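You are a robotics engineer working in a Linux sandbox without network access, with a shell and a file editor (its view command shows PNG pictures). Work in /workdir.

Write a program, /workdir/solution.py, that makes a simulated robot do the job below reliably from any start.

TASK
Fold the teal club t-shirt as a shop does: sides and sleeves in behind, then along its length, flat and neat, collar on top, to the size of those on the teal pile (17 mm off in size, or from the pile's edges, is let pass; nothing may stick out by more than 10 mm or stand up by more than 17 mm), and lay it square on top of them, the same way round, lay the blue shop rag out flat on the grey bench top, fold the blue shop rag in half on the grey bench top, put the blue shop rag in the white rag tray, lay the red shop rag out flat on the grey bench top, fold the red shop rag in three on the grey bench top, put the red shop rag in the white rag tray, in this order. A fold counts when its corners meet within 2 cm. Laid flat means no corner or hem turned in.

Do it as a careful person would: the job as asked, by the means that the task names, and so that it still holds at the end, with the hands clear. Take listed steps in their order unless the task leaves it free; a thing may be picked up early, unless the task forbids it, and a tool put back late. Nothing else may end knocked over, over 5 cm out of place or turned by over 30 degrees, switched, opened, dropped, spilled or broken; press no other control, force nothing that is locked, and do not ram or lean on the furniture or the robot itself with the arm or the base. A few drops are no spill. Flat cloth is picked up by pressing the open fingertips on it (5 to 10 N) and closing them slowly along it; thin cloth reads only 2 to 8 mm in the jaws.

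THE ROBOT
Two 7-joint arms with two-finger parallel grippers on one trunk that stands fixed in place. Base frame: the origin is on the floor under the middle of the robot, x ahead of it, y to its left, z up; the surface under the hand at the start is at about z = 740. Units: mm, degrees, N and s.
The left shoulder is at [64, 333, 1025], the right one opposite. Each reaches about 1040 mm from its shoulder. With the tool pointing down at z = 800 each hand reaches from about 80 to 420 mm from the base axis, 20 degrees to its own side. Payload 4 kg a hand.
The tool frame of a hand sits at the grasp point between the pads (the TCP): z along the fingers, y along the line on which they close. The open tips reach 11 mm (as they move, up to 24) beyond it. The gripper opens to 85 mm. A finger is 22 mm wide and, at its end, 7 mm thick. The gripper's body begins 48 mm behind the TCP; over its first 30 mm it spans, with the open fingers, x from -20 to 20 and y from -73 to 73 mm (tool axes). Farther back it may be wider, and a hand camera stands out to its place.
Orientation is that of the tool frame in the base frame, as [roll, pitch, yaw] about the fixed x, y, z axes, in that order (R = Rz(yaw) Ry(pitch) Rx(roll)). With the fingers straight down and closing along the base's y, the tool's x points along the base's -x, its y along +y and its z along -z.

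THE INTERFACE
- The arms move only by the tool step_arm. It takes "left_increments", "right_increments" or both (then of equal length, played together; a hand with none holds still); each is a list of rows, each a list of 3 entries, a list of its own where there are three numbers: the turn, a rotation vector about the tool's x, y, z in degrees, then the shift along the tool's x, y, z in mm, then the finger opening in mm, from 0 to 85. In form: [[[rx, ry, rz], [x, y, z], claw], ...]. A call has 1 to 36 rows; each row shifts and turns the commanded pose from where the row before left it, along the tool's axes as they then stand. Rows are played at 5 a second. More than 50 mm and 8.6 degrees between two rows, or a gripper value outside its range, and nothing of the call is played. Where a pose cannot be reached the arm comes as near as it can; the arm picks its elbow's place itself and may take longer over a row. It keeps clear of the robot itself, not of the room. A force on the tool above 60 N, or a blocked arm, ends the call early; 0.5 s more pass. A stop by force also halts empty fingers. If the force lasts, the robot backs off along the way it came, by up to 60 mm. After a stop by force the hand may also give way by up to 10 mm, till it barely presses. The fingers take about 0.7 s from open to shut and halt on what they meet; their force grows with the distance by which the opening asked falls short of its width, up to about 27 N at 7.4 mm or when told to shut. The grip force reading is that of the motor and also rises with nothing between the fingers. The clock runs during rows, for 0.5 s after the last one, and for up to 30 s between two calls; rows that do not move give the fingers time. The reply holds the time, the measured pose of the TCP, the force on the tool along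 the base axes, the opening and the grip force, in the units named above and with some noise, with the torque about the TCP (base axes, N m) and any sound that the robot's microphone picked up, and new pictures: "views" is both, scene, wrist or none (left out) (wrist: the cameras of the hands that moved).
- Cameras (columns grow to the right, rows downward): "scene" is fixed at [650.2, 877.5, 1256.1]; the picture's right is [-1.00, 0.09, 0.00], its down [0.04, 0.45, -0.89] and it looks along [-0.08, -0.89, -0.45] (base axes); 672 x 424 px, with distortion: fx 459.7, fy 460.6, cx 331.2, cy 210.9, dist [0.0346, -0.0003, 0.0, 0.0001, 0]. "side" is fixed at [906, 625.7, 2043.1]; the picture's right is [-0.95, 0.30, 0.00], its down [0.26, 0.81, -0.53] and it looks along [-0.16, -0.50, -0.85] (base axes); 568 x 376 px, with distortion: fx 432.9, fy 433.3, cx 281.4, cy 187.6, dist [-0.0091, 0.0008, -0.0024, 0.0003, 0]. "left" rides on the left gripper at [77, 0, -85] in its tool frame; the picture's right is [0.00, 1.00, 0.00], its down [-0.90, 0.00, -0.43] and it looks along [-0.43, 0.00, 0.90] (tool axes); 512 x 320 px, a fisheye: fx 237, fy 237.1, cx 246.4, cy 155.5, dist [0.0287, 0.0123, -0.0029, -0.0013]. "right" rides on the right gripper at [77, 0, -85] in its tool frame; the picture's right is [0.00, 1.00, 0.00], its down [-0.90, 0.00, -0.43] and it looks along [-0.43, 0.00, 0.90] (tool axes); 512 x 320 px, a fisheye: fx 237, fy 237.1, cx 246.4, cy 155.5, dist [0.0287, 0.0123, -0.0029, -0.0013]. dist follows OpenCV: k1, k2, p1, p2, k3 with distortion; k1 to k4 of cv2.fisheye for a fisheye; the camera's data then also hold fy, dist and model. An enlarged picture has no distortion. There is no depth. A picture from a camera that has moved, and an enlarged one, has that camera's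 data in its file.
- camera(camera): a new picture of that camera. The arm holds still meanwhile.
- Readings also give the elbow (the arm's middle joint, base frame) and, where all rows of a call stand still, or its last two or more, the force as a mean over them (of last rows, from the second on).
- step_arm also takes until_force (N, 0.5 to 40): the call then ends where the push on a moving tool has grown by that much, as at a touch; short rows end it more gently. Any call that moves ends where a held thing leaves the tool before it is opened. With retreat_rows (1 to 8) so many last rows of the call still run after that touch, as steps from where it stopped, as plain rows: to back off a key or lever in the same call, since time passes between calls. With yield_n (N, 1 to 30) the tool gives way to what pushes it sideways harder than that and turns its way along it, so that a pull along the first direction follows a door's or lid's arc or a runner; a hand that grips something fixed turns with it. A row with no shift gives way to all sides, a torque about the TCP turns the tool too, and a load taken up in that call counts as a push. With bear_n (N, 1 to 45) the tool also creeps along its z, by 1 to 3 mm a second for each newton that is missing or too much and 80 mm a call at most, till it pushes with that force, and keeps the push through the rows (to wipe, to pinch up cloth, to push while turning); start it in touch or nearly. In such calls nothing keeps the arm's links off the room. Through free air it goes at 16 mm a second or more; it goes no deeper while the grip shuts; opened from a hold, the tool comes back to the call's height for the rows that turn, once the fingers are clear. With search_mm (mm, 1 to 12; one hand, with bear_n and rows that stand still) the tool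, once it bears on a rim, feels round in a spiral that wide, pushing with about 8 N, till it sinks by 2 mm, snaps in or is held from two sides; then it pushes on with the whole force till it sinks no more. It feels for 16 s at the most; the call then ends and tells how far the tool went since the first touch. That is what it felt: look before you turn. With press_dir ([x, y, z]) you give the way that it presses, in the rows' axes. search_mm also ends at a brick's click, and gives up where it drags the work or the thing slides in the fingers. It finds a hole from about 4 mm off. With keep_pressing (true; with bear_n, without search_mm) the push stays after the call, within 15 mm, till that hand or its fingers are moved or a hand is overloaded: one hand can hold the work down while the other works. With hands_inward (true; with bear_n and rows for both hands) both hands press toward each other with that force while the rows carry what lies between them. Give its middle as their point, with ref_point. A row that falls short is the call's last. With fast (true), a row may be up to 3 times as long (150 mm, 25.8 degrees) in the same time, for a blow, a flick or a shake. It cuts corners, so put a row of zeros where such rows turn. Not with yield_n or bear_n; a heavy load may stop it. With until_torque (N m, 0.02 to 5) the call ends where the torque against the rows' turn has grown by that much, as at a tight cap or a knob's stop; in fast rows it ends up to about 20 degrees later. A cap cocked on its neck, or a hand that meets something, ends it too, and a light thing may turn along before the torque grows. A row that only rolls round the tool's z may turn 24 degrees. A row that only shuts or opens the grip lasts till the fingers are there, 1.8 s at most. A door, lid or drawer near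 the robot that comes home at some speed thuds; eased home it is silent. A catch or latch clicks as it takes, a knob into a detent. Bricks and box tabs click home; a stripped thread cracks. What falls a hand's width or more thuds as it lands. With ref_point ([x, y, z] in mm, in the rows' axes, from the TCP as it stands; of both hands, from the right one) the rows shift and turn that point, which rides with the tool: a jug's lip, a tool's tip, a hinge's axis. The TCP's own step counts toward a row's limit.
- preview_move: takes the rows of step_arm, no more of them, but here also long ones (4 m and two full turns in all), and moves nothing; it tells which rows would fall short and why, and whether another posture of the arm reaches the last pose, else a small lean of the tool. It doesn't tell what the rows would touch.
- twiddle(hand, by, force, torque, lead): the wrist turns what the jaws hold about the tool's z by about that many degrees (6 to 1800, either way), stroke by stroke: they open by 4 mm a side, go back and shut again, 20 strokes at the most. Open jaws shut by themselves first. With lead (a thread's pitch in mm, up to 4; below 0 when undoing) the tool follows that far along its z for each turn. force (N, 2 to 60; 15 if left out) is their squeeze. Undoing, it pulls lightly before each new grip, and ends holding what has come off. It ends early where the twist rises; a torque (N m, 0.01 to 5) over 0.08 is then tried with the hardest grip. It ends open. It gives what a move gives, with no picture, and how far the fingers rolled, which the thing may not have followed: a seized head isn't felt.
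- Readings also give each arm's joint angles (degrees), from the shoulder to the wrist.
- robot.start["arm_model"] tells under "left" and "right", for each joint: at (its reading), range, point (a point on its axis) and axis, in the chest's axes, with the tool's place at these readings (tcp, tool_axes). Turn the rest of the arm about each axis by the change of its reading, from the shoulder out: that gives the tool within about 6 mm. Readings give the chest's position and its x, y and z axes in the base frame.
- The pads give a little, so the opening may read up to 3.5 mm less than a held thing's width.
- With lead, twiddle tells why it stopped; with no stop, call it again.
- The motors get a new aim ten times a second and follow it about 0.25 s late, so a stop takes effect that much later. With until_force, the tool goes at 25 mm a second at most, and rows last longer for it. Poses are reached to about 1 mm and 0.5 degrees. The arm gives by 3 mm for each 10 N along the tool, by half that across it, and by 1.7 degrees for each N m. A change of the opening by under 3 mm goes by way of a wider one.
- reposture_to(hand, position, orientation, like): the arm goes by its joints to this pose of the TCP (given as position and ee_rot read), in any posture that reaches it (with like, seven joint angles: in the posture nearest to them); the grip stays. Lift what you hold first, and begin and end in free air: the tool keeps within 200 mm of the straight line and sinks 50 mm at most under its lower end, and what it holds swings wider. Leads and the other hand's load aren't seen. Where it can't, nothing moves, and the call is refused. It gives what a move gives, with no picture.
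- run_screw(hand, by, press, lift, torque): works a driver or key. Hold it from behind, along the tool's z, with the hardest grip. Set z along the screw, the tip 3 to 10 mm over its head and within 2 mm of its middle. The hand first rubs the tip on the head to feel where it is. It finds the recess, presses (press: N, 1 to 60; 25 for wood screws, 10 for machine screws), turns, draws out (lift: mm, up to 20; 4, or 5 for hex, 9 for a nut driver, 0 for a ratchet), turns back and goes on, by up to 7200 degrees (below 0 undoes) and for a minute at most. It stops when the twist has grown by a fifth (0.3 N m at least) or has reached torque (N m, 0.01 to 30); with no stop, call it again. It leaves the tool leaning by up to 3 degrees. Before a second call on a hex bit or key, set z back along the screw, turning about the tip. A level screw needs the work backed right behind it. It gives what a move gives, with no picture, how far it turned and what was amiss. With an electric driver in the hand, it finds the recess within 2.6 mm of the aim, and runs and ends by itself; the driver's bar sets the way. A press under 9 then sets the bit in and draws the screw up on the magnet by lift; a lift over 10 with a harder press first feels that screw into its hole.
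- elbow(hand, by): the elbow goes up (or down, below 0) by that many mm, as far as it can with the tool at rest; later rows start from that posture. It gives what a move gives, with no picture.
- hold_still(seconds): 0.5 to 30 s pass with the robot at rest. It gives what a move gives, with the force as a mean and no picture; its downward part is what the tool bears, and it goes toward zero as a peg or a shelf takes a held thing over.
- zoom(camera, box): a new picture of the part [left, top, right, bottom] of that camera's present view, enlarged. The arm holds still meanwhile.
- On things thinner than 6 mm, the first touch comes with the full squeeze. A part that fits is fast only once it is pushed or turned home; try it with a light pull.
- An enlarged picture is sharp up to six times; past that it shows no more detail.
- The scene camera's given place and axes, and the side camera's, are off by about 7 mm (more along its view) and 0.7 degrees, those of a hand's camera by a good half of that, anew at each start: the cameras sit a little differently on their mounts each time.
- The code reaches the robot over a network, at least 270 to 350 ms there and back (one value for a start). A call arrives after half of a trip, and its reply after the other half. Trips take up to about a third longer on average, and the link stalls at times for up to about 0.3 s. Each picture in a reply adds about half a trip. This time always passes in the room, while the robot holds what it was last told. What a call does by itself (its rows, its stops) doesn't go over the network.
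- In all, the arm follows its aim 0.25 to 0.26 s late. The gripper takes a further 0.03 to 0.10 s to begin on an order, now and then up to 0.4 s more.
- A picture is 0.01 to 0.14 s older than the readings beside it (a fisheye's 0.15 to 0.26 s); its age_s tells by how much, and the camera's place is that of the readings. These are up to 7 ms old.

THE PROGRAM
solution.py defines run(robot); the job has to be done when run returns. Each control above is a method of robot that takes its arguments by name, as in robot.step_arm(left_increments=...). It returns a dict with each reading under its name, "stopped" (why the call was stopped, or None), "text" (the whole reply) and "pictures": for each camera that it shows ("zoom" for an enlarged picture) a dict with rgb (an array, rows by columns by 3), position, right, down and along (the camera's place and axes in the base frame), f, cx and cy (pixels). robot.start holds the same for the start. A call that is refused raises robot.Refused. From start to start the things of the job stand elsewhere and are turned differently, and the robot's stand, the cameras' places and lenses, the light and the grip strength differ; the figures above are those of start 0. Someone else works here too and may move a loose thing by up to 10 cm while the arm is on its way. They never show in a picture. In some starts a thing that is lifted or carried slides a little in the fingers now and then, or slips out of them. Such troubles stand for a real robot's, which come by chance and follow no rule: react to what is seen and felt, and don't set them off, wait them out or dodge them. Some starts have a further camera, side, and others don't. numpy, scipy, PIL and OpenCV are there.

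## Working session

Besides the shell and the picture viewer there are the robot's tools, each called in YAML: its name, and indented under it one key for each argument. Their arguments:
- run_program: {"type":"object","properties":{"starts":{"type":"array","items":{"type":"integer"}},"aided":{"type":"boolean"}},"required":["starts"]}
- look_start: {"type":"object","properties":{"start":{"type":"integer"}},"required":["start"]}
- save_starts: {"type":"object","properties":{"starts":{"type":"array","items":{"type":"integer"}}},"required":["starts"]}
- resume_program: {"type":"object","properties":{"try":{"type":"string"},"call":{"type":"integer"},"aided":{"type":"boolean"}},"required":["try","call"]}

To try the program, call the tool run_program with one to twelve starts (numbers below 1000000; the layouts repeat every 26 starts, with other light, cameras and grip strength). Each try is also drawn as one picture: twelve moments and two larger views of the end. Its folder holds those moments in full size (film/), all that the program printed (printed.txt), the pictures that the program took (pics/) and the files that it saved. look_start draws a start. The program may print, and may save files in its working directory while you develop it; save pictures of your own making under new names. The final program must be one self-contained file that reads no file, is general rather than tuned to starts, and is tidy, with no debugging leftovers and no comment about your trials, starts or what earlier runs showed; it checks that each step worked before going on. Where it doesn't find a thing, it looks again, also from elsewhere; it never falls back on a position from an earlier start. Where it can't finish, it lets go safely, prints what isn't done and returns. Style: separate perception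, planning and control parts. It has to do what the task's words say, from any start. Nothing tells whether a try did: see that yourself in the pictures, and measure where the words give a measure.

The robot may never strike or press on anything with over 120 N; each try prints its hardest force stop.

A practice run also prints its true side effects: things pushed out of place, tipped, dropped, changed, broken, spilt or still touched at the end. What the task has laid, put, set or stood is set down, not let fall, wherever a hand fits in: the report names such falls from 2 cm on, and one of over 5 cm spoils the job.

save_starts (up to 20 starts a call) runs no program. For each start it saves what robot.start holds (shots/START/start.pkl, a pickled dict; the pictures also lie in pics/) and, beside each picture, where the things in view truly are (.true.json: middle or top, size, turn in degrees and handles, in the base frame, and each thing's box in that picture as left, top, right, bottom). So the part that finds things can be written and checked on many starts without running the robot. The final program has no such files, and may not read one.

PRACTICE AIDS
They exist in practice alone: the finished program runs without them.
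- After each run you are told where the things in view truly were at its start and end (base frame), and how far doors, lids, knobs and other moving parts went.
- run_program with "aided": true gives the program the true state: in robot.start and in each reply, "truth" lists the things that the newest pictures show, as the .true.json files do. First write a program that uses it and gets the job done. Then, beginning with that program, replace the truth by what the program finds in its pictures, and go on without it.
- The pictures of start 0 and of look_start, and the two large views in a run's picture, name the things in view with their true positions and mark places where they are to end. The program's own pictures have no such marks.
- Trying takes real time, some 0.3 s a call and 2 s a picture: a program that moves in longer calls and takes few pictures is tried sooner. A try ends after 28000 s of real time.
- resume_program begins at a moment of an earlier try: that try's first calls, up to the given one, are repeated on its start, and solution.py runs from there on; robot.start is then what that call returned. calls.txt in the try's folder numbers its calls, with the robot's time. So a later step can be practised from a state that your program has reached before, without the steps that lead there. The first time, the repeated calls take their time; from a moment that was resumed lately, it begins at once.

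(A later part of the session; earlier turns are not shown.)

```bash
cd /workdir; wc -l src/*.py; cat src/a_head.py src/b_kin.py
```

```text
    65 src/a_head.py
   214 src/b_kin.py
   174 src/d_cam.py
     2 src/dev_starts.py
   163 src/e_see.py
   202 src/f_fit.py
   338 src/g_plan.py
   362 src/h_ctl.py
   129 src/i_eyes.py
   139 src/j_moves.py
   282 src/k_job.py
   174 src/l_rags.py
    97 src/z_dev.py
  2341 total
import contextlib
import copy
import functools
import itertools
import math
import time

import cv2
import numpy as np
from scipy import ndimage
from scipy.optimize import least_squares, minimize
from scipy.spatial.transform import Rotation

HANDS = ("left", "right")
OTHER = {"left": "right", "right": "left"}
SIDE = {"left": 1.0, "right": -1.0}
BENCH = 740.0
TRAY_SIZE = (330.0, 200.0)
TRAY_FLOOR = BENCH + 4
TRAY_RIM = BENCH + 28
PILE_SIZE = (217.0, 179.0)
PILE_TOP = BENCH + 40
CLOTHS = {"teal": "teal t-shirt", "blue": "blue rag", "red": "red rag"}


class Trouble(Exception):
    """A step could not be carried out."""


class NoWay(Trouble):
    """The arms cannot make a move; nothing was done."""


class Untidy(Trouble):
    """A fold did not come out well; it is undone by lifting the cloth at a spot."""

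    def __init__(self, flaw, shape, spot):
        super().__init__(flaw)
        self.shape, self.spot = shape, spot


def unit(v):
    v = np.asarray(v, float)
    return v / max(np.linalg.norm(v), 1e-9)


def length(v):
    return float(np.linalg.norm(v))


def heading(v):
    return math.degrees(math.atan2(v[1], v[0]))


def direction(degrees):
    return np.array([math.cos(math.radians(degrees)), math.sin(math.radians(degrees))])


def left_of(v):
    return np.array([-v[1], v[0]])


def wrap(degrees, period=360.0):
    return (degrees + period / 2) % period - period / 2


# ======================================================================================
# Kinematics
# ======================================================================================
# A pose is [x, y, z, yaw, lean_x, lean_y]: the TCP's place, the turn about the fingers
# (not wrapped, so that it also tells which way round the wrist goes) and the angle by
# which the fingers lean away from straight down, as a vector along the bench.

FINGERS_DOWN = np.diag([-1.0, 1.0, -1.0])
CAMERA_ON_TOOL = np.array([77.0, 0.0, -85.0])
CAMERA_AXES = np.array([[0.0, 1.0, 0.0], [-0.902, 0.0, -0.432], [-0.432, 0.0, 0.902]])
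HAND_BALLS = np.array([(0, 0, -240), (0, 0, -170), (0, 0, -110), (0, 0, -65), CAMERA_ON_TOOL,
                       (0, 45, -55), (0, -45, -55), (0, 0, -15), (0, 0, 22)], float)
BALL_RADII = np.array([52, 52, 52, 65, 55, 50, 50, 55, 50, 48, 48, 42, 28, 22, 22, 26, 18], float)
ROW_TURN = 7.9


def turn_matrix(axis, radians):
    x, y, z = axis
    c, s = math.cos(radians), math.sin(radians)
    k = 1 - c
    return np.array([[c + x * x * k, x * y * k - z * s, x * z * k + y * s],
                     [y * x * k + z * s, c + y * y * k, y * z * k - x * s],
                     [z * x * k - y * s, z * y * k + x * s, c + z * z * k]])


def lean_matrix(lean):
    size = math.hypot(lean[0], lean[1])
    if size < 1e-6:
        return np.eye(3)
    return turn_matrix((lean[1] / size, -lean[0] / size, 0.0), math.radians(size))


def tool_axes(pose):
    return lean_matrix(pose[4:6]) @ turn_matrix((0, 0, 1), math.radians(pose[3])) @ FINGERS_DOWN


def tool_at(place, yaw, lean=(0.0, 0.0), point=(0.0, 0.0, 0.0)):
    """The pose that puts a point of the tool at a place."""
    pose = np.array([*place, yaw, *lean], float)
    pose[:3] -= tool_axes(pose) @ point
    return pose


def shifted(pose, xy=(0.0, 0.0), up=0.0):
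    return pose + (*xy, up, 0.0, 0.0, 0.0)


def turn_vector(matrix):
    axis = 0.5 * np.array([matrix[2, 1] - matrix[1, 2], matrix[0, 2] - matrix[2, 0],
                           matrix[1, 0] - matrix[0, 1]])
    sine = length(axis)
    return axis if sine < 1e-9 else axis * math.atan2(sine, (np.trace(matrix) - 1) / 2) / sine


def fingertips(opening=0.0):
    """The point between the fingertips; they swing on arcs, so it depends on the opening."""
    return np.array([0.0, 0.0, 24.0 - 57.0 + math.sqrt(57.0 ** 2 - (opening / 2 - 5.0) ** 2)])


class Arm:
    """The joints of one arm."""

    def __init__(self, model, chest):
        self.at = np.array(model["at"], float)
        self.low, self.high = np.array(model["range"], float).T
        self.points = np.array(model["point"], float) + chest
        self.axes = np.array([unit(a) for a in model["axis"]])
        self.tcp = np.array(model["tcp"], float) + chest
        self.tool = Rotation.from_matrix(np.array(model["tool_axes"], float).T).as_matrix()
        self.shoulder = np.array([*self.points[0, :2], self.points[1, 2]])
        self.upper = length(self.points[3] - self.shoulder)
        self.fore = length(self.points[5] - self.points[3])
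        self.hand = length(self.tcp - self.points[5])
        self.roll_sense = np.sign(self.axes[6] @ self.tool[:, 2])
        self.base_sense = np.sign(self.axes[0, 2])

    def forward(self, joints):
        """The tool's place and axes, and each joint's point and axis."""
        turn, shift = np.eye(3), np.zeros(3)
        points, axes = np.empty((7, 3)), np.empty((7, 3))
        for i in range(7):
            points[i] = turn @ self.points[i] + shift
            axes[i] = turn @ self.axes[i]
            turn = turn @ turn_matrix(self.axes[i], math.radians(joints[i] - self.at[i]))
            shift = points[i] - turn @ self.points[i]
        return turn @ self.tcp + shift, turn @ self.tool, points, axes

    def solve(self, joints, pose, rounds=8, like=None):
        """The nearest joint angles for a pose, or None. With like, they are drawn toward these."""
        goal = tool_axes(pose)
        joints = np.array(joints, float)
        for done in range(rounds):
            tcp, tool, points, axes = self.forward(joints)
            miss = np.concatenate([(pose[:3] - tcp) / 1000, 0.3 * turn_vector(goal @ tool.T)])
            drawing = like is not None and done < rounds - 6
            if length(miss) < 7e-4 and not drawing:
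                return joints
            lever = tcp - points
            swing = axes[:, [1, 2, 0]] * lever[:, [2, 0, 1]] - axes[:, [2, 0, 1]] * lever[:, [1, 2, 0]]
            jacobian = np.vstack([swing.T / 1000, 0.3 * axes.T])
            wish = 0.4 * np.radians(like - joints) if drawing else np.zeros(7)
            free = np.ones(7)
            for _ in range(3):
                used = jacobian * free
                step = wish * free + used.T @ np.linalg.solve(
                    used @ used.T + 2e-5 * np.eye(6), miss - used @ wish)
                stuck = ((joints >= self.high - 2) & (step > 0)) | ((joints <= self.low + 2) & (step < 0))
                if not stuck.any():
                    break
                free[stuck] = 0
            step = np.degrees(step)
            joints = np.clip(joints + step * min(1.0, 15 / max(np.abs(step).max(), 1e-9)),
                             self.low + 2, self.high - 2)
        return None

    def upright(self, pose):
        """The arm's bearing and its three bends for a pose, with the elbow straight up."""
        fingers = tool_axes(pose)[:, 2]
        wrist = pose[:3] - self.hand * fingers - self.shoulder
        out, span = math.hypot(wrist[0], wrist[1]), length(wrist)
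        reach = min(span, self.upper + self.fore - 1)
        at_shoulder = math.acos(np.clip((self.upper ** 2 + reach ** 2 - self.fore ** 2) / (2 * self.upper * reach), -1, 1))
        at_elbow = math.acos(np.clip((reach ** 2 - self.upper ** 2 - self.fore ** 2) / (2 * self.upper * self.fore), -1, 1))
        dip = math.atan2(out, wrist[2]) - at_shoulder
        forearm = np.array([*(math.sin(dip + at_elbow) * unit(wrist[:2])), math.cos(dip + at_elbow)])
        bend = math.acos(np.clip(forearm @ fingers, -1, 1))
        return heading(wrist), math.degrees(dip), math.degrees(at_elbow), math.degrees(bend), span

    def natural(self, pose, swivel=0.0):
        """Joint angles for a pose with the elbow up (or swung aside by about swivel), or None."""
        bearing, dip, elbow, bend, _ = self.upright(pose)
        roll = self.roll_sense * (180 + bearing - pose[3])
        like = np.array([self.base_sense * bearing + swivel / 2, max(dip, 10), swivel, elbow, -swivel / 2, bend, roll])
        joints = self.solve(np.clip(like, self.low + 5, self.high - 5), pose, rounds=22, like=like)
        return joints if joints is not None and abs(joints[6] - roll) < 150 else None

    def at_ease(self, pose):
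        """Whether a pose leaves the joints some play."""
        _, _, _, bend, span = self.upright(pose)
        x, y, _ = pose[:3] - self.hand * tool_axes(pose)[:, 2]
        across = -y * np.sign(self.shoulder[1])
        return bend < 104 and 262 < span < self.upper + self.fore - 25 and (across < -60 or x > 200 + 0.35 * np.clip(across, 0, 180))

    def posed(self, place, yaw, lean=(0.0, 0.0), point=(0.0, 0.0, 0.0)):
        """The pose that puts a point of the tool at a place, leaning as nearly so as the arm allows."""
        outward = unit(np.asarray(place[:2]) - self.shoulder[:2])
        for more in sorted(range(-45, 91, 3), key=abs):
            pose = tool_at(place, yaw, np.add(lean, more * outward), point)
            if self.at_ease(pose):
                break
        return pose

    def mid_yaw(self, xy):
        """The yaw at which the last joint stands in the middle of its range."""
        return 180 + heading(np.asarray(xy[:2]) - self.shoulder[:2])

    def yaws(self, xy, yaw, period=180.0):
        """Of the yaws that are alike, those that the last joint allows; the easiest first."""
        middle = self.mid_yaw(xy)
        nearest = wrap(yaw - middle, period)
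        return [middle + off for off in (nearest, nearest - math.copysign(period, nearest)) if abs(off) < 160]

    def pose_of(self, place, angles, joints):
        axes = Rotation.from_euler("xyz", angles, degrees=True).as_matrix()
        fingers = axes[:, 2]
        lean = math.degrees(math.acos(np.clip(-fingers[2], -1, 1))) * unit(fingers[:2])
        yaw = heading((lean_matrix(lean).T @ axes @ FINGERS_DOWN)[:, 0])
        expected = self.mid_yaw(place - self.hand * fingers) - self.roll_sense * joints[6]
        return tool_at(place, expected + wrap(yaw - expected), lean)

    def balls(self, joints):
        """The centres of balls that cover the arm; the last one is at the fingertips."""
        tcp, tool, points, _ = self.forward(joints)
        upper = self.shoulder + np.outer((0.3, 0.55, 0.8), points[3] - self.shoulder)
        fore = points[3] + np.outer((0, 0.25, 0.5, 0.75, 1), points[5] - points[3])
        return np.vstack([upper, fore, tcp + HAND_BALLS @ tool.T])

    def trace(self, joints, poses, most=115.0):
        """The joint angles at the last of these poses and the balls at each.

        None if a pose is out of reach, or if the shoulder would twist by more than most.
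        """
        balls = []
        for pose in poses:
            joints = self.solve(joints, pose)
            if joints is None or np.abs(joints[[0, 2]]).max() > most:
                return None
            balls.append(self.balls(joints))
        return joints, np.array(balls)

    def sweep(self, first, last):
        """The balls on the way from one posture to another by the joints."""
        return np.array([self.balls(joints) for joints in np.linspace(first, last, 12)])


def in_step(starts, ways, pace):
    """Cuts the ways of one or both hands into rows that keep step with each other."""
    rows = {h: [] for h in ways}
    last = dict(starts)
    for i, step in enumerate(np.broadcast_to(pace, len(next(iter(ways.values()))))):
        changes = {h: ways[h][i] - last[h] for h in ways}
        count = max(math.ceil(max(length(c[:3]) / step, length(c[3:]) / ROW_TURN, 1) - 1e-6) for c in changes.values())
        for h in ways:
            rows[h] += [last[h] + changes[h] * k / count for k in range(1, count + 1)]
            last[h] = ways[h][i]
    return rows


def arms_apart(first, second):
    """The least gap between two arms, or just their hands, along their rows of balls."""
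    gaps = np.linalg.norm(first[..., :, None, :] - second[..., None, :, :], axis=-1)
    radii = BALL_RADII[-first.shape[-2]:]
    return (gaps - radii[:, None] - radii).min() - 14
```

```bash
cd /workdir; cat src/d_cam.py src/e_see.py
```

```text
# ======================================================================================
# Perception: cameras
# ======================================================================================

class Grid:
    """A top view of part of the bench: rows run toward the robot, columns to its right."""

    def __init__(self, low, high, cell):
        self.cell = cell
        self.corner = np.array(high, float)
        self.shape = tuple(int(v) for v in np.ceil((self.corner - np.asarray(low)) / cell))

    @classmethod
    def around(cls, points, margin, cell):
        points = np.reshape(points, (-1, 2))
        return cls(points.min(0) - margin, points.max(0) + margin, cell)

    def places(self):
        return self.corner - self.cell * np.stack(np.indices(self.shape), -1)

    def place(self, cells):
        return self.corner - self.cell * np.asarray(cells, float)

    def index(self, places):
        return (self.corner - np.asarray(places, float)) / self.cell

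    def points(self, mask):
        return self.place(np.argwhere(mask))

    def read(self, image, places):
        cells = np.moveaxis(self.index(places), -1, 0)
        return ndimage.map_coordinates(image, cells, order=1, mode="nearest")

    def fill(self, polygon):
        mask = np.zeros(self.shape, np.uint8)
        cv2.fillPoly(mask, [np.round(self.index(polygon)[:, ::-1] * 8).astype(np.int32)], 1, shift=3)
        return mask > 0


class View:
    """A picture of a hand's camera; mount corrects the camera's turn (radians) and place."""

    FINGER = np.array([[x, y, z] for x in (-12, 12) for y, z in ((40, 11), (51, 11), (39, -25), (80, -25), (80, -70))])
    PALM = np.array([[x, y, z] for x in (-22, 30) for y in (-80, 80) for z in (-44, -80)])

    def __init__(self, picture, mount=np.zeros(6), bench_colour=(0.0, 0.0)):
        self.rgb, self.bench_colour = picture["rgb"], bench_colour
        self.given_axes = np.array([picture["right"], picture["down"], picture["along"]], float)
        self.given_place = np.array(picture["position"], float)
        self.focal = np.array([picture["f"], picture.get("fy", picture["f"])], float)
        self.middle = np.array([picture["cx"], picture["cy"]], float)
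        self.bend = np.array(picture["dist"], float) if picture.get("model") == "fisheye" else None
        self.clear = self.clear_of_fingers()
        self.correct(mount)

    def from_pose(self, pose):
        """The view that the camera will have at a pose of its hand."""
        view, axes = copy.copy(self), tool_axes(pose)
        view.axes, view.place = CAMERA_AXES @ axes.T, pose[:3] + axes @ CAMERA_ON_TOOL
        return view

    def correct(self, mount):
        self.axes = Rotation.from_rotvec(mount[:3]).as_matrix() @ self.given_axes
        self.place = self.given_place + mount[3:] @ self.given_axes

    def pixels(self, rays):
        across = np.hypot(rays[..., 0], rays[..., 1]) + 1e-9
        angle = np.arctan2(across, rays[..., 2])
        if self.bend is None:
            radius = np.tan(np.minimum(angle, 1.3))
        else:
            radius = angle * np.polyval([*self.bend[::-1], 1], np.minimum(angle, 1.3) ** 2)
        return rays[..., :2] * (radius / across)[..., None] * self.focal + self.middle

    def rays(self, places, z):
        """The lines of sight to places at a height, in the camera's axes."""
        places = np.asarray(places, float)
        return (np.concatenate([places, np.full(places.shape[:-1] + (1,), z)], -1) - self.place) @ self.axes.T

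    def project(self, places, z):
        return self.pixels(self.rays(places, z))

    def meet(self, rays, z):
        """Where lines of sight meet a height."""
        rays = rays @ self.axes
        return self.place[:2] + rays[..., :2] * (z - self.place[2]) / rays[..., 2:]

    def clear_of_fingers(self):
        """The pixels that the open fingers do not hide."""
        mask = np.ones(self.rgb.shape[:2], np.uint8)
        for part in (self.FINGER, self.FINGER * (1, -1, 1), self.PALM):
            rays = (part - CAMERA_ON_TOOL) @ CAMERA_AXES.T
            outline = np.concatenate([a + (rays - a) * t for a in rays for t in (0, 0.25, 0.5)])
            spots = np.clip(self.pixels(outline), -4000, 4000).astype(np.int32)
            cv2.fillConvexPoly(mask, cv2.convexHull(spots), 0)
        return mask

    def sees(self, places, z):
        rays = self.rays(places, z)
        spots = np.moveaxis(self.pixels(rays)[..., ::-1], -1, 0)
        return (ndimage.map_coordinates(self.clear, spots, order=0) > 0) & (
            rays[..., 2] > 0.52 * np.linalg.norm(rays, axis=-1))

    def top(self, grid, z):
        """The picture as seen from straight above, and where it holds anything."""
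        places = grid.places()
        spots = self.project(places, z).astype(np.float32)
        return cv2.remap(self.rgb, spots, None, cv2.INTER_CUBIC, borderMode=cv2.BORDER_REPLICATE), self.sees(places, z)


def log_colours(image, blur=0.8):
    """Brightness, redness and blueness, on scales on which the light only adds an offset."""
    red, green, blue = np.moveaxis(np.log(cv2.GaussianBlur(image.astype(np.float32), (0, 0), blur) + 3), -1, 0)
    return np.stack([(red + green + blue) / 3, red - green, blue - green], -1)


def grain_matches(first, second, grid, reach):
    """Pairs of places at which two top views show the same patch of the bench's grain."""
    (a, a_good), (b, b_good) = first, second
    half, pairs = 18, []
    both = cv2.erode((a_good & b_good).astype(np.uint8), np.ones((2 * half + 1,) * 2), borderValue=0)
    edge = half + reach
    for row in range(edge, grid.shape[0] - edge, half):
        for column in range(edge, grid.shape[1] - edge, half):
            if not both[row, column]:
                continue
            score = cv2.matchTemplate(b[row - edge:row + edge + 1, column - edge:column + edge + 1],
                                      a[row - half:row + half + 1, column - half:column + half + 1],
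                                      cv2.TM_CCOEFF_NORMED)
            i, k = np.unravel_index(score.argmax(), score.shape)
            if score[i, k] > 0.5 and 0 < i < 2 * reach and 0 < k < 2 * reach:
                fine = [(s[0] - s[2]) / (2 * (s[0] - 2 * s[1] + s[2]) - 1e-9)
                        for s in (score[i - 1:i + 2, k], score[i, k - 1:k + 2])]
                pairs.append([(row, column), (row + i - reach + fine[0], column + k - reach + fine[1])])
    return grid.place(np.reshape(pairs, (-1, 2, 2)))


def bench_grain(view, grid):
    image, seen = view.top(grid, BENCH)
    colours = log_colours(image)
    usual = np.median(colours[seen], axis=0)
    good = seen & (np.abs(colours - usual) < (0.45, 0.07, 0.07)).all(-1)
    grain = colours[..., 0] - cv2.GaussianBlur(colours[..., 0], (0, 0), 5)
    return np.clip(grain, -0.06, 0.06), cv2.morphologyEx(good.astype(np.uint8), cv2.MORPH_CLOSE, np.ones((3, 3))) > 0


def calibrate(shots):
    """The mounts of the hands' cameras that make these pictures agree on the bench's grain."""
    grid = Grid((220, -500), (960, 560), 2.0)
    views = [View(picture) for _, picture in shots]
    doubt = np.array(2 * ([0.007] * 3 + [3.0] * 3))

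    def apply(errors):
        mounts = dict(zip(HANDS, (errors * doubt).reshape(2, 6)))
        for (hand, _), view in zip(shots, views):
            view.correct(mounts[hand])
        return mounts

    def misses(errors):
        apply(errors)
        return np.concatenate([(a.meet(ra, BENCH) - b.meet(rb, BENCH)).ravel() for a, ra, b, rb in links] + [errors])

    errors = np.zeros(12)
    for reach in (10, 3):
        apply(errors)
        grains = [bench_grain(view, grid) for view in views]
        links = []
        for i, k in itertools.combinations(range(len(views)), 2):
            pairs = grain_matches(grains[i], grains[k], grid, reach)
            links.append((views[i], views[i].rays(pairs[:, 0], BENCH), views[k], views[k].rays(pairs[:, 1], BENCH)))
        errors = least_squares(misses, errors, loss="soft_l1").x
    return apply(errors)


# ======================================================================================
# Perception: things on the bench
# ======================================================================================

class Box:
    """A rectangle on the bench: its middle, the way its length points, its length and width."""

    def __init__(self, centre, axis, size):
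        self.centre, self.axis, self.size = np.array(centre, float), unit(axis), np.array(size, float)

    @classmethod
    def around(cls, points, hint):
        """The least rectangle round the points, with the axis that lies nearest to hint."""
        centre, size, angle = cv2.minAreaRect(np.asarray(points, np.float32))
        quarters = round(wrap(heading(hint) - angle) / 90)
        return cls(centre, direction(angle + 90 * quarters), size[::-1] if quarters % 2 else size)

    def at(self, along, across):
        return self.centre + along * self.axis + across * left_of(self.axis)

    def local(self, places):
        return (np.asarray(places) - self.centre) @ np.array([self.axis, left_of(self.axis)]).T

    def outline(self, margin=0.0):
        half = self.size / 2 + margin
        return np.array([self.at(*(half * signs)) for signs in ((1, 1), (1, -1), (-1, -1), (-1, 1))])

    def reaching(self, points):
        """This box with the end that its axis points to moved out to the farthest of these points."""
        more = self.local(points)[:, 0].max() - self.size[0] / 2
        return Box(self.at(more / 2, 0), self.axis, self.size + (more, 0))

    def distance(self, places):
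        return np.linalg.norm(np.maximum(np.abs(self.local(places)) - self.size / 2, 0), axis=-1)


class Sight:
    """Pictures merged into one top view of colours, measured against the bench's colour."""

    def __init__(self, grid, z, views):
        self.grid, self.z = grid, z
        self.colours = np.zeros(grid.shape + (3,), np.float32)
        self.merit = np.zeros(grid.shape)
        self.slant = np.zeros(grid.shape + (2,))
        for view in views:
            self.add(view)

    def add(self, view):
        image, seen = view.top(self.grid, self.z)
        colours = log_colours(image, 1.0 / self.grid.cell + 0.2) - (0, *view.bench_colour)
        bare = seen & (np.abs(colours[..., 1:]) < 0.05).all(-1)
        colours[..., 0] -= np.median(colours[..., 0][bare]) if bare.any() else 4.7
        height = view.place[2] - self.z
        slant = (view.place[:2] - self.grid.places()) / height
        merit = seen * view.focal[0] / height / (1 + (slant ** 2).sum(-1))
        better = merit > self.merit
        self.colours[better], self.merit[better], self.slant[better] = colours[better], merit[better], slant[better]

    def taken_by(self, box, top):
        """Where the pictures show a box of this height."""
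        places = self.grid.places()
        return (box.distance(places) < 14) | (box.distance(places + self.slant * (top - self.z)) < 6)

    def tint(self, name):
        bright, red, blue = np.moveaxis(self.colours, -1, 0)
        return (self.merit > 0) & {
            "teal": (red < -0.22) & (blue < -0.6 * red) & (blue > -0.2),
            "blue": (blue > 0.2) & (red < 0) & (blue > -0.9 * red),
            "red": (red > 0.42) & (blue > -0.2) & (blue < 0.04),
            "pink": (red > 0.13) & (red < 0.65) & (blue > 0.035) & (blue < 0.2),
            "bench": (np.abs(red) < 0.045) & (np.abs(blue) < 0.1)}[name]

    def cloths(self, colour, least, without=False):
        """The patches of this colour, with their prints, of at least so many square mm; largest first."""
        mask = self.tint(colour)
        if colour == "teal":
            near = ndimage.distance_transform_edt(~mask) * self.grid.cell < 22
            printed = self.tint("pink") | ((self.colours[..., 0] > 0.4) & ndimage.binary_erosion(
                near, iterations=round(22 / self.grid.cell)))
            mask |= near & printed
        mask = ndimage.binary_opening(ndimage.binary_closing(mask) & ~np.asarray(without))
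        labels, count = ndimage.label(mask)
        found = [ndimage.binary_fill_holes(labels == 1 + i) for i, size in enumerate(np.bincount(labels.ravel())[1:])
                 if size * self.grid.cell ** 2 > least / 2]
        return sorted((m for m in found if self.area(m) > least), key=self.area, reverse=True)

    def area(self, mask):
        return mask.sum() * self.grid.cell ** 2

    def cut_off(self, mask):
        """The places at which a patch runs out of what was seen."""
        unseen = ndimage.binary_dilation(self.merit == 0, iterations=3, border_value=1)
        return self.grid.points(mask & unseen)


def bench_colour(view):
    image, seen = view.top(Grid((250, -400), (750, 400), 4.0), BENCH)
    tints = log_colours(image)[seen][:, 1:]
    usual = np.median(tints, axis=0)
    return np.median(tints[(np.abs(tints - usual) < 0.08).all(-1)], axis=0)


def bench_end(sight, side):
    """The first edge, going out to one side, that runs straight along the whole bench."""
    grid = sight.grid
    places = grid.places()
    things = sight.tint("teal") | sight.tint("blue") | sight.tint("red") | (sight.merit == 0)
    band = (places[..., 0] > 220) & ~ndimage.binary_dilation(things, iterations=6)
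    steps = ndimage.gaussian_filter(sight.colours, (2, 1, 0), (0, 1, 0)) * (1, 4, 4)
    columns = np.flatnonzero((band.sum(0) * grid.cell > 150) & (side * places[0, :, 1] > 400))[::-side]
    strength = np.array([length(np.median(steps[band[:, c], c], axis=0)) for c in columns])
    first = np.flatnonzero(strength > 0.35 * strength.max())[0]
    return places[0, columns[first + strength[first:first + 3].argmax()], 1]


def find_pile(sight, near=None):
    """The top shirt of the pile, its axis pointing to the collar; None if it isn't in view."""
    pink = sight.tint("pink")
    best, found = 0.0, None
    for mask in sight.cloths("teal", 20000):
        points, flower = sight.grid.points(mask), sight.grid.points(mask & pink)
        if sight.area(mask & pink) < 1200:
            continue
        box = Box.around(points, points.mean(0) - flower.mean(0))
        filled = sight.area(mask) / box.size.prod()
        if filled > best and (near is None or length(box.centre - near) < 160):
            best, found = filled, box
    return found


def find_tray(sight, wall):
    """The tray's rim, in a top view at the rim's height; wall is where that view leaves the bench."""
    grid = sight.grid
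    bright, red, _ = np.moveaxis(sight.colours, -1, 0)
    places = grid.places()
    known = (sight.merit > 0) & (places[..., 0] > 200) & (places[..., 1] > wall)
    known &= ~ndimage.binary_dilation(sight.tint("red") | sight.tint("blue") | sight.tint("teal"), iterations=3)
    white = known * (np.clip(red / 0.08, 0, 1) + np.clip(bright / 0.3, 0, 1) - 0.9).astype(np.float32)
    slopes = [known * ndimage.gaussian_filter(bright, 1.5 / grid.cell, order) / grid.cell for order in ((1, 0), (0, 1))]
    stamp = Grid((-210, -210), (210, 210), grid.cell)
    tries = []
    for angle in range(0, 180, 4):
        shape = stamp.fill(Box((0, 0), direction(angle), TRAY_SIZE).outline()).astype(np.float32)
        score = cv2.filter2D(white, -1, shape / shape.sum(), borderType=cv2.BORDER_CONSTANT)
        tries.append((score.max(), *grid.place(np.unravel_index(score.argmax(), score.shape)), angle))
    score, *rough = max(tries)
    if score < 0.1:
        return None

    def edge(guess):
        box = Box(guess[:2], direction(guess[2]), TRAY_SIZE)
        corners, total = box.outline(), 0.0
        for a, b in zip(corners, np.roll(corners, 1, 0)):
            along, out = np.linspace(a, b, 40), unit((a + b) / 2 - box.centre)
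            total += np.clip(out[0] * grid.read(slopes[0], along) + out[1] * grid.read(slopes[1], along),
                             -0.02, 0.05).mean()
        return total

    for steps in ((4, 4, 1.5), (1, 1, 0.4)):
        rough = max((rough + np.multiply(k, steps) for k in itertools.product(range(-3, 4), repeat=3)), key=edge)
    return Box(rough[:2], direction(rough[2]), TRAY_SIZE)
```

```bash
cd /workdir; cat src/f_fit.py src/i_eyes.py
```

```text
# ======================================================================================
# Perception: how a cloth lies
# ======================================================================================
# A pattern is a cloth's outline when it lies flat. The shirt's points are (down from
# the collar, across from the middle); a rag's are measured from its middle.

SHIRT_HALF = [(14, 0), (11, 28), (0, 51), (9, 60), (45, 138), (110, 249), (189, 194), (163, 153), (178, 158), (431, 157)]
SHIRT = np.array(SHIRT_HALF + [(down, -across) for down, across in SHIRT_HALF[:0:-1]], float)
SHIRT_LENGTH = SHIRT[:, 0].max()
RAG_SIDE = 272.0
RAG = RAG_SIDE / 2 * np.array([(1, 1), (1, -1), (-1, -1), (-1, 1)], float)


def rotated(points, degrees):
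    axis = direction(degrees)
    return np.asarray(points, float) @ np.array([axis, left_of(axis)])


class Lie:
    """A pattern on the bench; with a crease (bearing, offset), what lies beyond that line is folded over."""

    def __init__(self, pattern, x, y, angle, *crease):
        self.pattern, self.origin, self.angle = pattern, np.array([x, y], float), angle
        self.normal, self.offset = (direction(crease[0]), crease[1]) if crease else (np.zeros(2), 1e4)
        self.creased = bool(crease)
        self.score = 0.0

    def spread(self, points):
        return self.origin + rotated(points, self.angle)

    def beyond(self, places):
        return (places - self.origin) @ self.normal - self.offset

    def mirror(self, places):
        return places - 2 * self.beyond(places)[..., None] * self.normal

    def over(self, point):
        return self.beyond(self.spread(point)) > 0

    def at(self, point):
        place = self.spread(point)
        return self.mirror(place) if self.over(point) else place

    def way(self, point, vector):
        """The direction on the bench that a direction of the pattern takes at a point."""
        return unit(self.at(np.add(point, unit(vector))) - self.at(point))

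    def clearance(self, point):
        """How far a point keeps from the other layer."""
        if not self.creased:
            return 1e3
        twin = self.mirror(self.spread(point))
        return -cv2.pointPolygonTest(self.spread(self.pattern).astype(np.float32), tuple(twin), True)

    def shadow(self, grid):
        outline = self.spread(self.pattern)
        if not self.creased:
            return grid.fill(outline)
        kept = Box(self.origin + self.normal * (self.offset - 400), self.normal, (800, 1600))
        return (grid.fill(outline) | grid.fill(self.mirror(outline))) & grid.fill(kept.outline())


class Corner:
    """A square corner of an outline: its tip, the ways that its two sides take, and how far these run straight."""

    def __init__(self, tip, ways, runs, flaw):
        self.tip, self.ways, self.runs, self.flaw = tip, ways, runs, flaw
        self.outward = -unit(ways[0] + ways[1])


class Shape:
    """A cloth's outline as seen from above."""

    def __init__(self, sight, mask):
        self.sight, self.grid, self.mask = sight, sight.grid, mask
        self.points = self.grid.points(mask)
        self.centre = self.points.mean(0)
        self.area = sight.area(mask)
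        self.printed = sight.area(mask & sight.tint("pink")) > 150
        depth = ndimage.distance_transform_edt(mask) - ndimage.distance_transform_edt(~mask)
        self.depth = (depth - 0.5 * np.sign(depth)) * self.grid.cell
        self.middle = self.grid.place(np.unravel_index(depth.argmax(), depth.shape))
        cells = max(cv2.findContours(mask.astype(np.uint8), cv2.RETR_EXTERNAL, cv2.CHAIN_APPROX_NONE)[0], key=len)
        rim = self.grid.place(cells[:, 0, ::-1])
        way = np.concatenate([[0], np.cumsum(np.linalg.norm(np.diff(rim, axis=0), axis=1))])
        self.rim = np.stack([np.interp(np.arange(0, way[-1], 2.0), way, rim[:, i]) for i in range(2)], -1)

    def inside(self, places):
        """How far places lie within the outline."""
        return self.grid.read(self.depth, np.reshape(places, (-1, 2))).reshape(np.shape(places)[:-1])

    def outward(self, place, radius=30.0):
        near = self.points[np.linalg.norm(self.points - place, axis=1) < radius]
        return unit(place - near.mean(0)) if len(near) else unit(place - self.centre)

    def tip(self, place, outward, radius):
        """The point near a place that stands out farthest in a direction."""
        gaps = np.linalg.norm(self.rim - place, axis=1)
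        near = self.rim[gaps <= max(radius, gaps.min())]
        return near[(near @ outward).argmax()]

    def edge(self, place, outward, reach):
        """Where the outline crosses a line through a place."""
        line = place + np.arange(reach, -reach, -1.0)[:, None] * outward
        within = np.flatnonzero(self.inside(line) > 0)
        return line[within[0]] if len(within) else self.tip(place, outward, 0)

    def bluntness(self, tip):
        """How much cloth lies round a tip, against what lies round a square corner."""
        return np.count_nonzero(np.linalg.norm(self.points - tip, axis=1) < 26) * self.grid.cell ** 2 / (math.pi * 26 ** 2 / 4)

    def side(self, index, sense):
        """The line that the outline follows from one of its points on, how far it strays from it, and how far it runs."""
        ahead = self.rim[(index + sense * np.arange(5, 150)) % len(self.rim)]
        middle = ahead[:22].mean(0)
        way = np.linalg.svd(ahead[:22] - middle)[2][0]
        way *= np.sign(way @ (ahead[21] - ahead[0]))
        count = 12
        while count < len(ahead) - 1 and np.abs((ahead[:count] - ahead[0]) @ left_of(unit(ahead[count] - ahead[0]))).max() < 6:
            count += 1
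        return middle, way, np.abs((ahead[:22] - middle) @ left_of(way)).max(), length(ahead[count - 5] - self.rim[index])

    def corners(self):
        """The outline's square corners."""
        before, after = np.roll(self.rim, 20, 0), np.roll(self.rim, -20, 0)
        middles = (before + after) / 2
        height = np.linalg.norm(self.rim - middles, axis=1) * (self.inside(middles) > 0)
        found = []
        for i in np.flatnonzero((height == ndimage.maximum_filter1d(height, 31, mode="wrap")) & (height > 16)):
            points, ways, strays, runs = zip(self.side(i, 1), self.side(i, -1))
            askew = abs(abs(wrap(heading(ways[0]) - heading(ways[1]))) - 90)
            if askew < 22:
                meeting = points[0] + ways[0] * np.linalg.solve(np.array(ways).T, points[1] - points[0])[0]
                missing = max(-self.inside(meeting) - 3, 0)
                if missing < 9 and max(strays) < 5:
                    tip = self.tip(meeting, -unit(ways[0] + ways[1]), 15)
                    found.append(Corner(tip, ways, runs, askew + 2 * missing + 3 * max(strays)))
        return found

    def box(self, hint):
        """The rectangle along which most of the outline runs, with the axis that lies nearest to hint."""
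        box = Box.around(self.rim, hint)
        for _ in range(2):
            shares, sides, slopes = np.linspace(-0.35, 0.35, 15), [], []
            for quarter in range(4):
                out = direction(heading(box.axis) + 90 * quarter)
                half, along = box.size[quarter % 2] / 2, shares * box.size[1 - quarter % 2]
                reach = [(self.edge(box.centre + half * out + s * left_of(out), out, 45) - box.centre) @ out for s in along]
                sides.append(np.median(reach))
                slopes.append(np.polyfit(along, reach, 1)[0])
            turn = -math.degrees(np.average(slopes, weights=box.size[[1, 0, 1, 0]] ** 2))
            box = Box(box.at((sides[0] - sides[2]) / 2, (sides[1] - sides[3]) / 2), rotated(box.axis, turn),
                      (sides[0] + sides[2], sides[1] + sides[3]))
        return box

    def straight_sides(self):
        """Bearings and places of the longest straight sides of the convex hull."""
        hull = cv2.approxPolyDP(cv2.convexHull(self.rim.astype(np.float32)), 9, True)[:, 0].astype(float)
        sides = sorted(zip(hull, np.roll(hull, 1, 0)), key=lambda side: -length(side[0] - side[1]))[:4]
        normals = [left_of(unit(a - b)) for a, b in sides]
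        return [(heading(n * np.sign(n @ (a - self.centre))), (a + b) / 2) for n, (a, b) in zip(normals, sides)]

    def refit(self, pattern, *guesses, count=1):
        """The lie that covers this outline best, found from the best few of these guesses."""
        grid = Grid.around(self.rim, 60, 3.0)
        mask = self.inside(grid.places()) > 0

        def misfit(values):
            shadow = Lie(pattern, *values).shadow(grid)
            return -np.count_nonzero(shadow & mask) / np.count_nonzero(shadow | mask)

        tries = []
        for guess in sorted(guesses, key=misfit)[:count]:
            steps = np.diag([10.0, 10.0, 4.0, 4.0, 10.0][:len(guess)])
            tries.append(minimize(misfit, guess, method="Nelder-Mead", options={
                "initial_simplex": np.vstack([guess, guess + steps]), "xatol": 0.4, "fatol": 1e-3}))
        best = min(tries, key=lambda result: result.fun)
        lie = Lie(pattern, *best.x)
        lie.score = -best.fun
        return lie

    def fit(self, pattern):
        """The pattern laid flat and the pattern with one crease that cover this outline best."""
        angles = range(0, 90 if pattern is RAG else 360, 8)
        stamp = Grid.around([(0, 0)], np.linalg.norm(pattern, axis=1).max() + 8, 8.0)
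        stamps = [stamp.fill(rotated(pattern, angle)).astype(np.float32) for angle in angles]
        middle = np.argwhere(stamps[0]).mean(0)
        flat = [np.array([*(self.centre - rotated(stamp.place(middle), angle)), angle]) for angle in angles]
        creased = []
        wide = Grid.around(self.centre, 600, 8.0)
        for bearing, place in self.straight_sides():
            normal = direction(bearing)
            places = wide.places()
            places -= 2 * np.maximum((places - place) @ normal, 0)[..., None] * normal
            unfolded = (self.inside(places) > 0).astype(np.float32)
            for angle, shape in zip(angles, stamps):
                cover = cv2.filter2D(unfolded, -1, shape, borderType=cv2.BORDER_CONSTANT)
                origin = wide.place(np.unravel_index(cover.argmax(), cover.shape))
                creased.append(np.array([*origin, angle, bearing, (place - origin) @ normal]))
        return self.refit(pattern, *flat, count=3), self.refit(pattern, *creased, count=8)


class Eyes:
    """Takes the hands' cameras to where they are needed and keeps the room up to date."""

    WHOLE = Grid((170, -760), (1010, 860), 3.0)
    SEARCH = [Box(centre, (1, 0), (380, 520)).outline()
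              for centre in itertools.product((430, 760), (0, 400, -350))]

    def __init__(self, body):
        self.body, self.room = body, body.room
        self.mounts, self.colours, self.sample = {}, {}, None

    def view(self, hand, picture):
        return View(picture, self.mounts[hand], self.colours[hand])

    def survey(self):
        """Looks over the bench, calibrates the cameras and finds everything."""
        body, room, shots = self.body, self.room, []
        for x, ys, height, turn in ((480, (460, -330), 540, 0), (620, (290, -290), 480, 80), (660, (200, -200), 270, -50)):
            yaws = {h: 180 - turn * SIDE[h] for h in HANDS}
            body.travel({h: body.arms[h].posed((x, y, BENCH + height), yaws[h], -10 * direction(yaws[h]), CAMERA_ON_TOOL)
                         for h, y in zip(HANDS, ys)}, dict.fromkeys(HANDS, 85))
            shots += [(h, body.picture(h)) for h in HANDS]
            room.right = bench_end(Sight(self.WHOLE, BENCH, [View(shots[1][1], bench_colour=bench_colour(View(shots[1][1])))]), -1) + 15
        self.mounts = calibrate(shots)
        self.colours = {h: bench_colour(View(picture)) for h, picture in shots[2:4]}
        views = [self.view(*shot) for shot in shots]
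        self.sample = views[0]
        room.left = bench_end(Sight(self.WHOLE, BENCH, views[:1]), 1)
        room.right = bench_end(Sight(self.WHOLE, BENCH, views[1:2]), -1)
        self.note_pile(views[0])
        self.note_tray(views[1])
        if not room.pile:
            self.search("pile", self.note_pile)
        if not room.tray:
            self.search("tray", self.note_tray)
        sight = Sight(self.WHOLE, BENCH + 3, views[:4])
        for cloth in CLOTHS:
            mask = self.patch(sight, cloth)
            if mask is not None:
                room.cloths[cloth] = Shape(sight, mask)

    def glance(self, outline):
        """A view of as much of an outline as can be seen at once, and the hand that has it."""
        for hand, pose in camera_poses(self.body.arms, self.sample, outline)[:6]:
            try:
                self.body.travel({hand: pose}, dict.fromkeys(HANDS, 85))
            except Trouble:
                continue
            return hand, self.view(hand, self.body.picture(hand))
        raise Trouble("no camera can be brought there")

    def closer(self, hand, view, outline, z):
        """An enlarged view of an outline."""
        spots = view.project(outline, z)
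        size = np.array(view.rgb.shape[1::-1]) - 1
        box = [*np.clip(spots.min(0) - 10, 0, size - 40), *np.clip(spots.max(0) + 10, 40, size)]
        return self.view(hand, self.body.enlarged(hand, box))

    def search(self, name, note, first=()):
        for outline in [*first, *self.SEARCH]:
            hand, view = self.glance(outline)
            if note(view):
                return hand, view
        raise Trouble(f"the {name} is not to be found")

    def note_pile(self, view):
        known = self.room.pile
        found = find_pile(Sight(self.WHOLE, PILE_TOP, [view]), known.centre if known else None)
        if found and view.sees(found.outline(5), PILE_TOP).all() and np.abs(found.size - PILE_SIZE).max() < 22:
            self.room.pile = found
            return True
        return False

    def note_tray(self, view):
        wall = view.meet(view.rays((400.0, self.room.right), BENCH), TRAY_RIM)[1]
        found = find_tray(Sight(self.WHOLE, TRAY_RIM, [view]), wall)
        if found and view.sees(found.outline(), TRAY_RIM).sum() >= 3:
            self.room.tray = found
            return True
        return False

    def pile(self):
        hand, view = self.search("pile", self.note_pile, [self.room.pile.outline(50)] * 2)
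        box = self.room.pile
        close = self.closer(hand, view, box.outline(20), PILE_TOP)
        self.room.pile = find_pile(Sight(Grid.around(box.outline(), 40, 1.0), PILE_TOP, [view, close])) or box
        return self.room.pile

    def tray(self):
        self.search("tray", self.note_tray, [self.room.tray.outline(30)] * 2)
        return self.room.tray

    def patch(self, sight, cloth, with_pile=False):
        places = sight.grid.places()
        without = (places[..., 1] > self.room.left + 60) | (places[..., 1] < self.room.right - 30)
        if cloth == "teal" and not with_pile:
            without |= sight.taken_by(self.room.pile, PILE_TOP)
        found = sight.cloths(cloth, 4000, without)
        return found[0] if found else None

    def look(self, cloth, expected=None, z=BENCH + 3, with_pile=False):
        """The shape of a cloth, from as many views as it takes to see all of it."""
        if expected is None and cloth in self.room.cloths:
            expected = self.room.cloths[cloth].rim
        areas = list(self.SEARCH) if expected is None else [Box.around(expected, (1, 0)).outline(25), *self.SEARCH]
        views, outline = [], None
        for _ in range(len(areas) + 2):
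            if outline is None and not areas:
                break
            hand, view = self.glance(areas.pop(0) if outline is None else outline)
            views.append(view)
            sight = Sight(self.WHOLE, z, views)
            mask = self.patch(sight, cloth, with_pile)
            if mask is None:
                continue
            cut, points = sight.cut_off(mask), sight.grid.points(mask)
            if len(cut) and len(views) < 4:
                outline = Box.around(cut, (1, 0)).outline(70)
                continue
            views.append(self.closer(hand, view, points, z))
            sight = Sight(Grid.around(points, 70, 1.0), z, views)
            mask = self.patch(sight, cloth, with_pile)
            if mask is not None:
                self.room.cloths[cloth] = Shape(sight, mask)
                hook('look', cloth, self.room.cloths[cloth], views)
                return self.room.cloths[cloth]
        raise Trouble(f"the {CLOTHS[cloth]} is not to be found")
```

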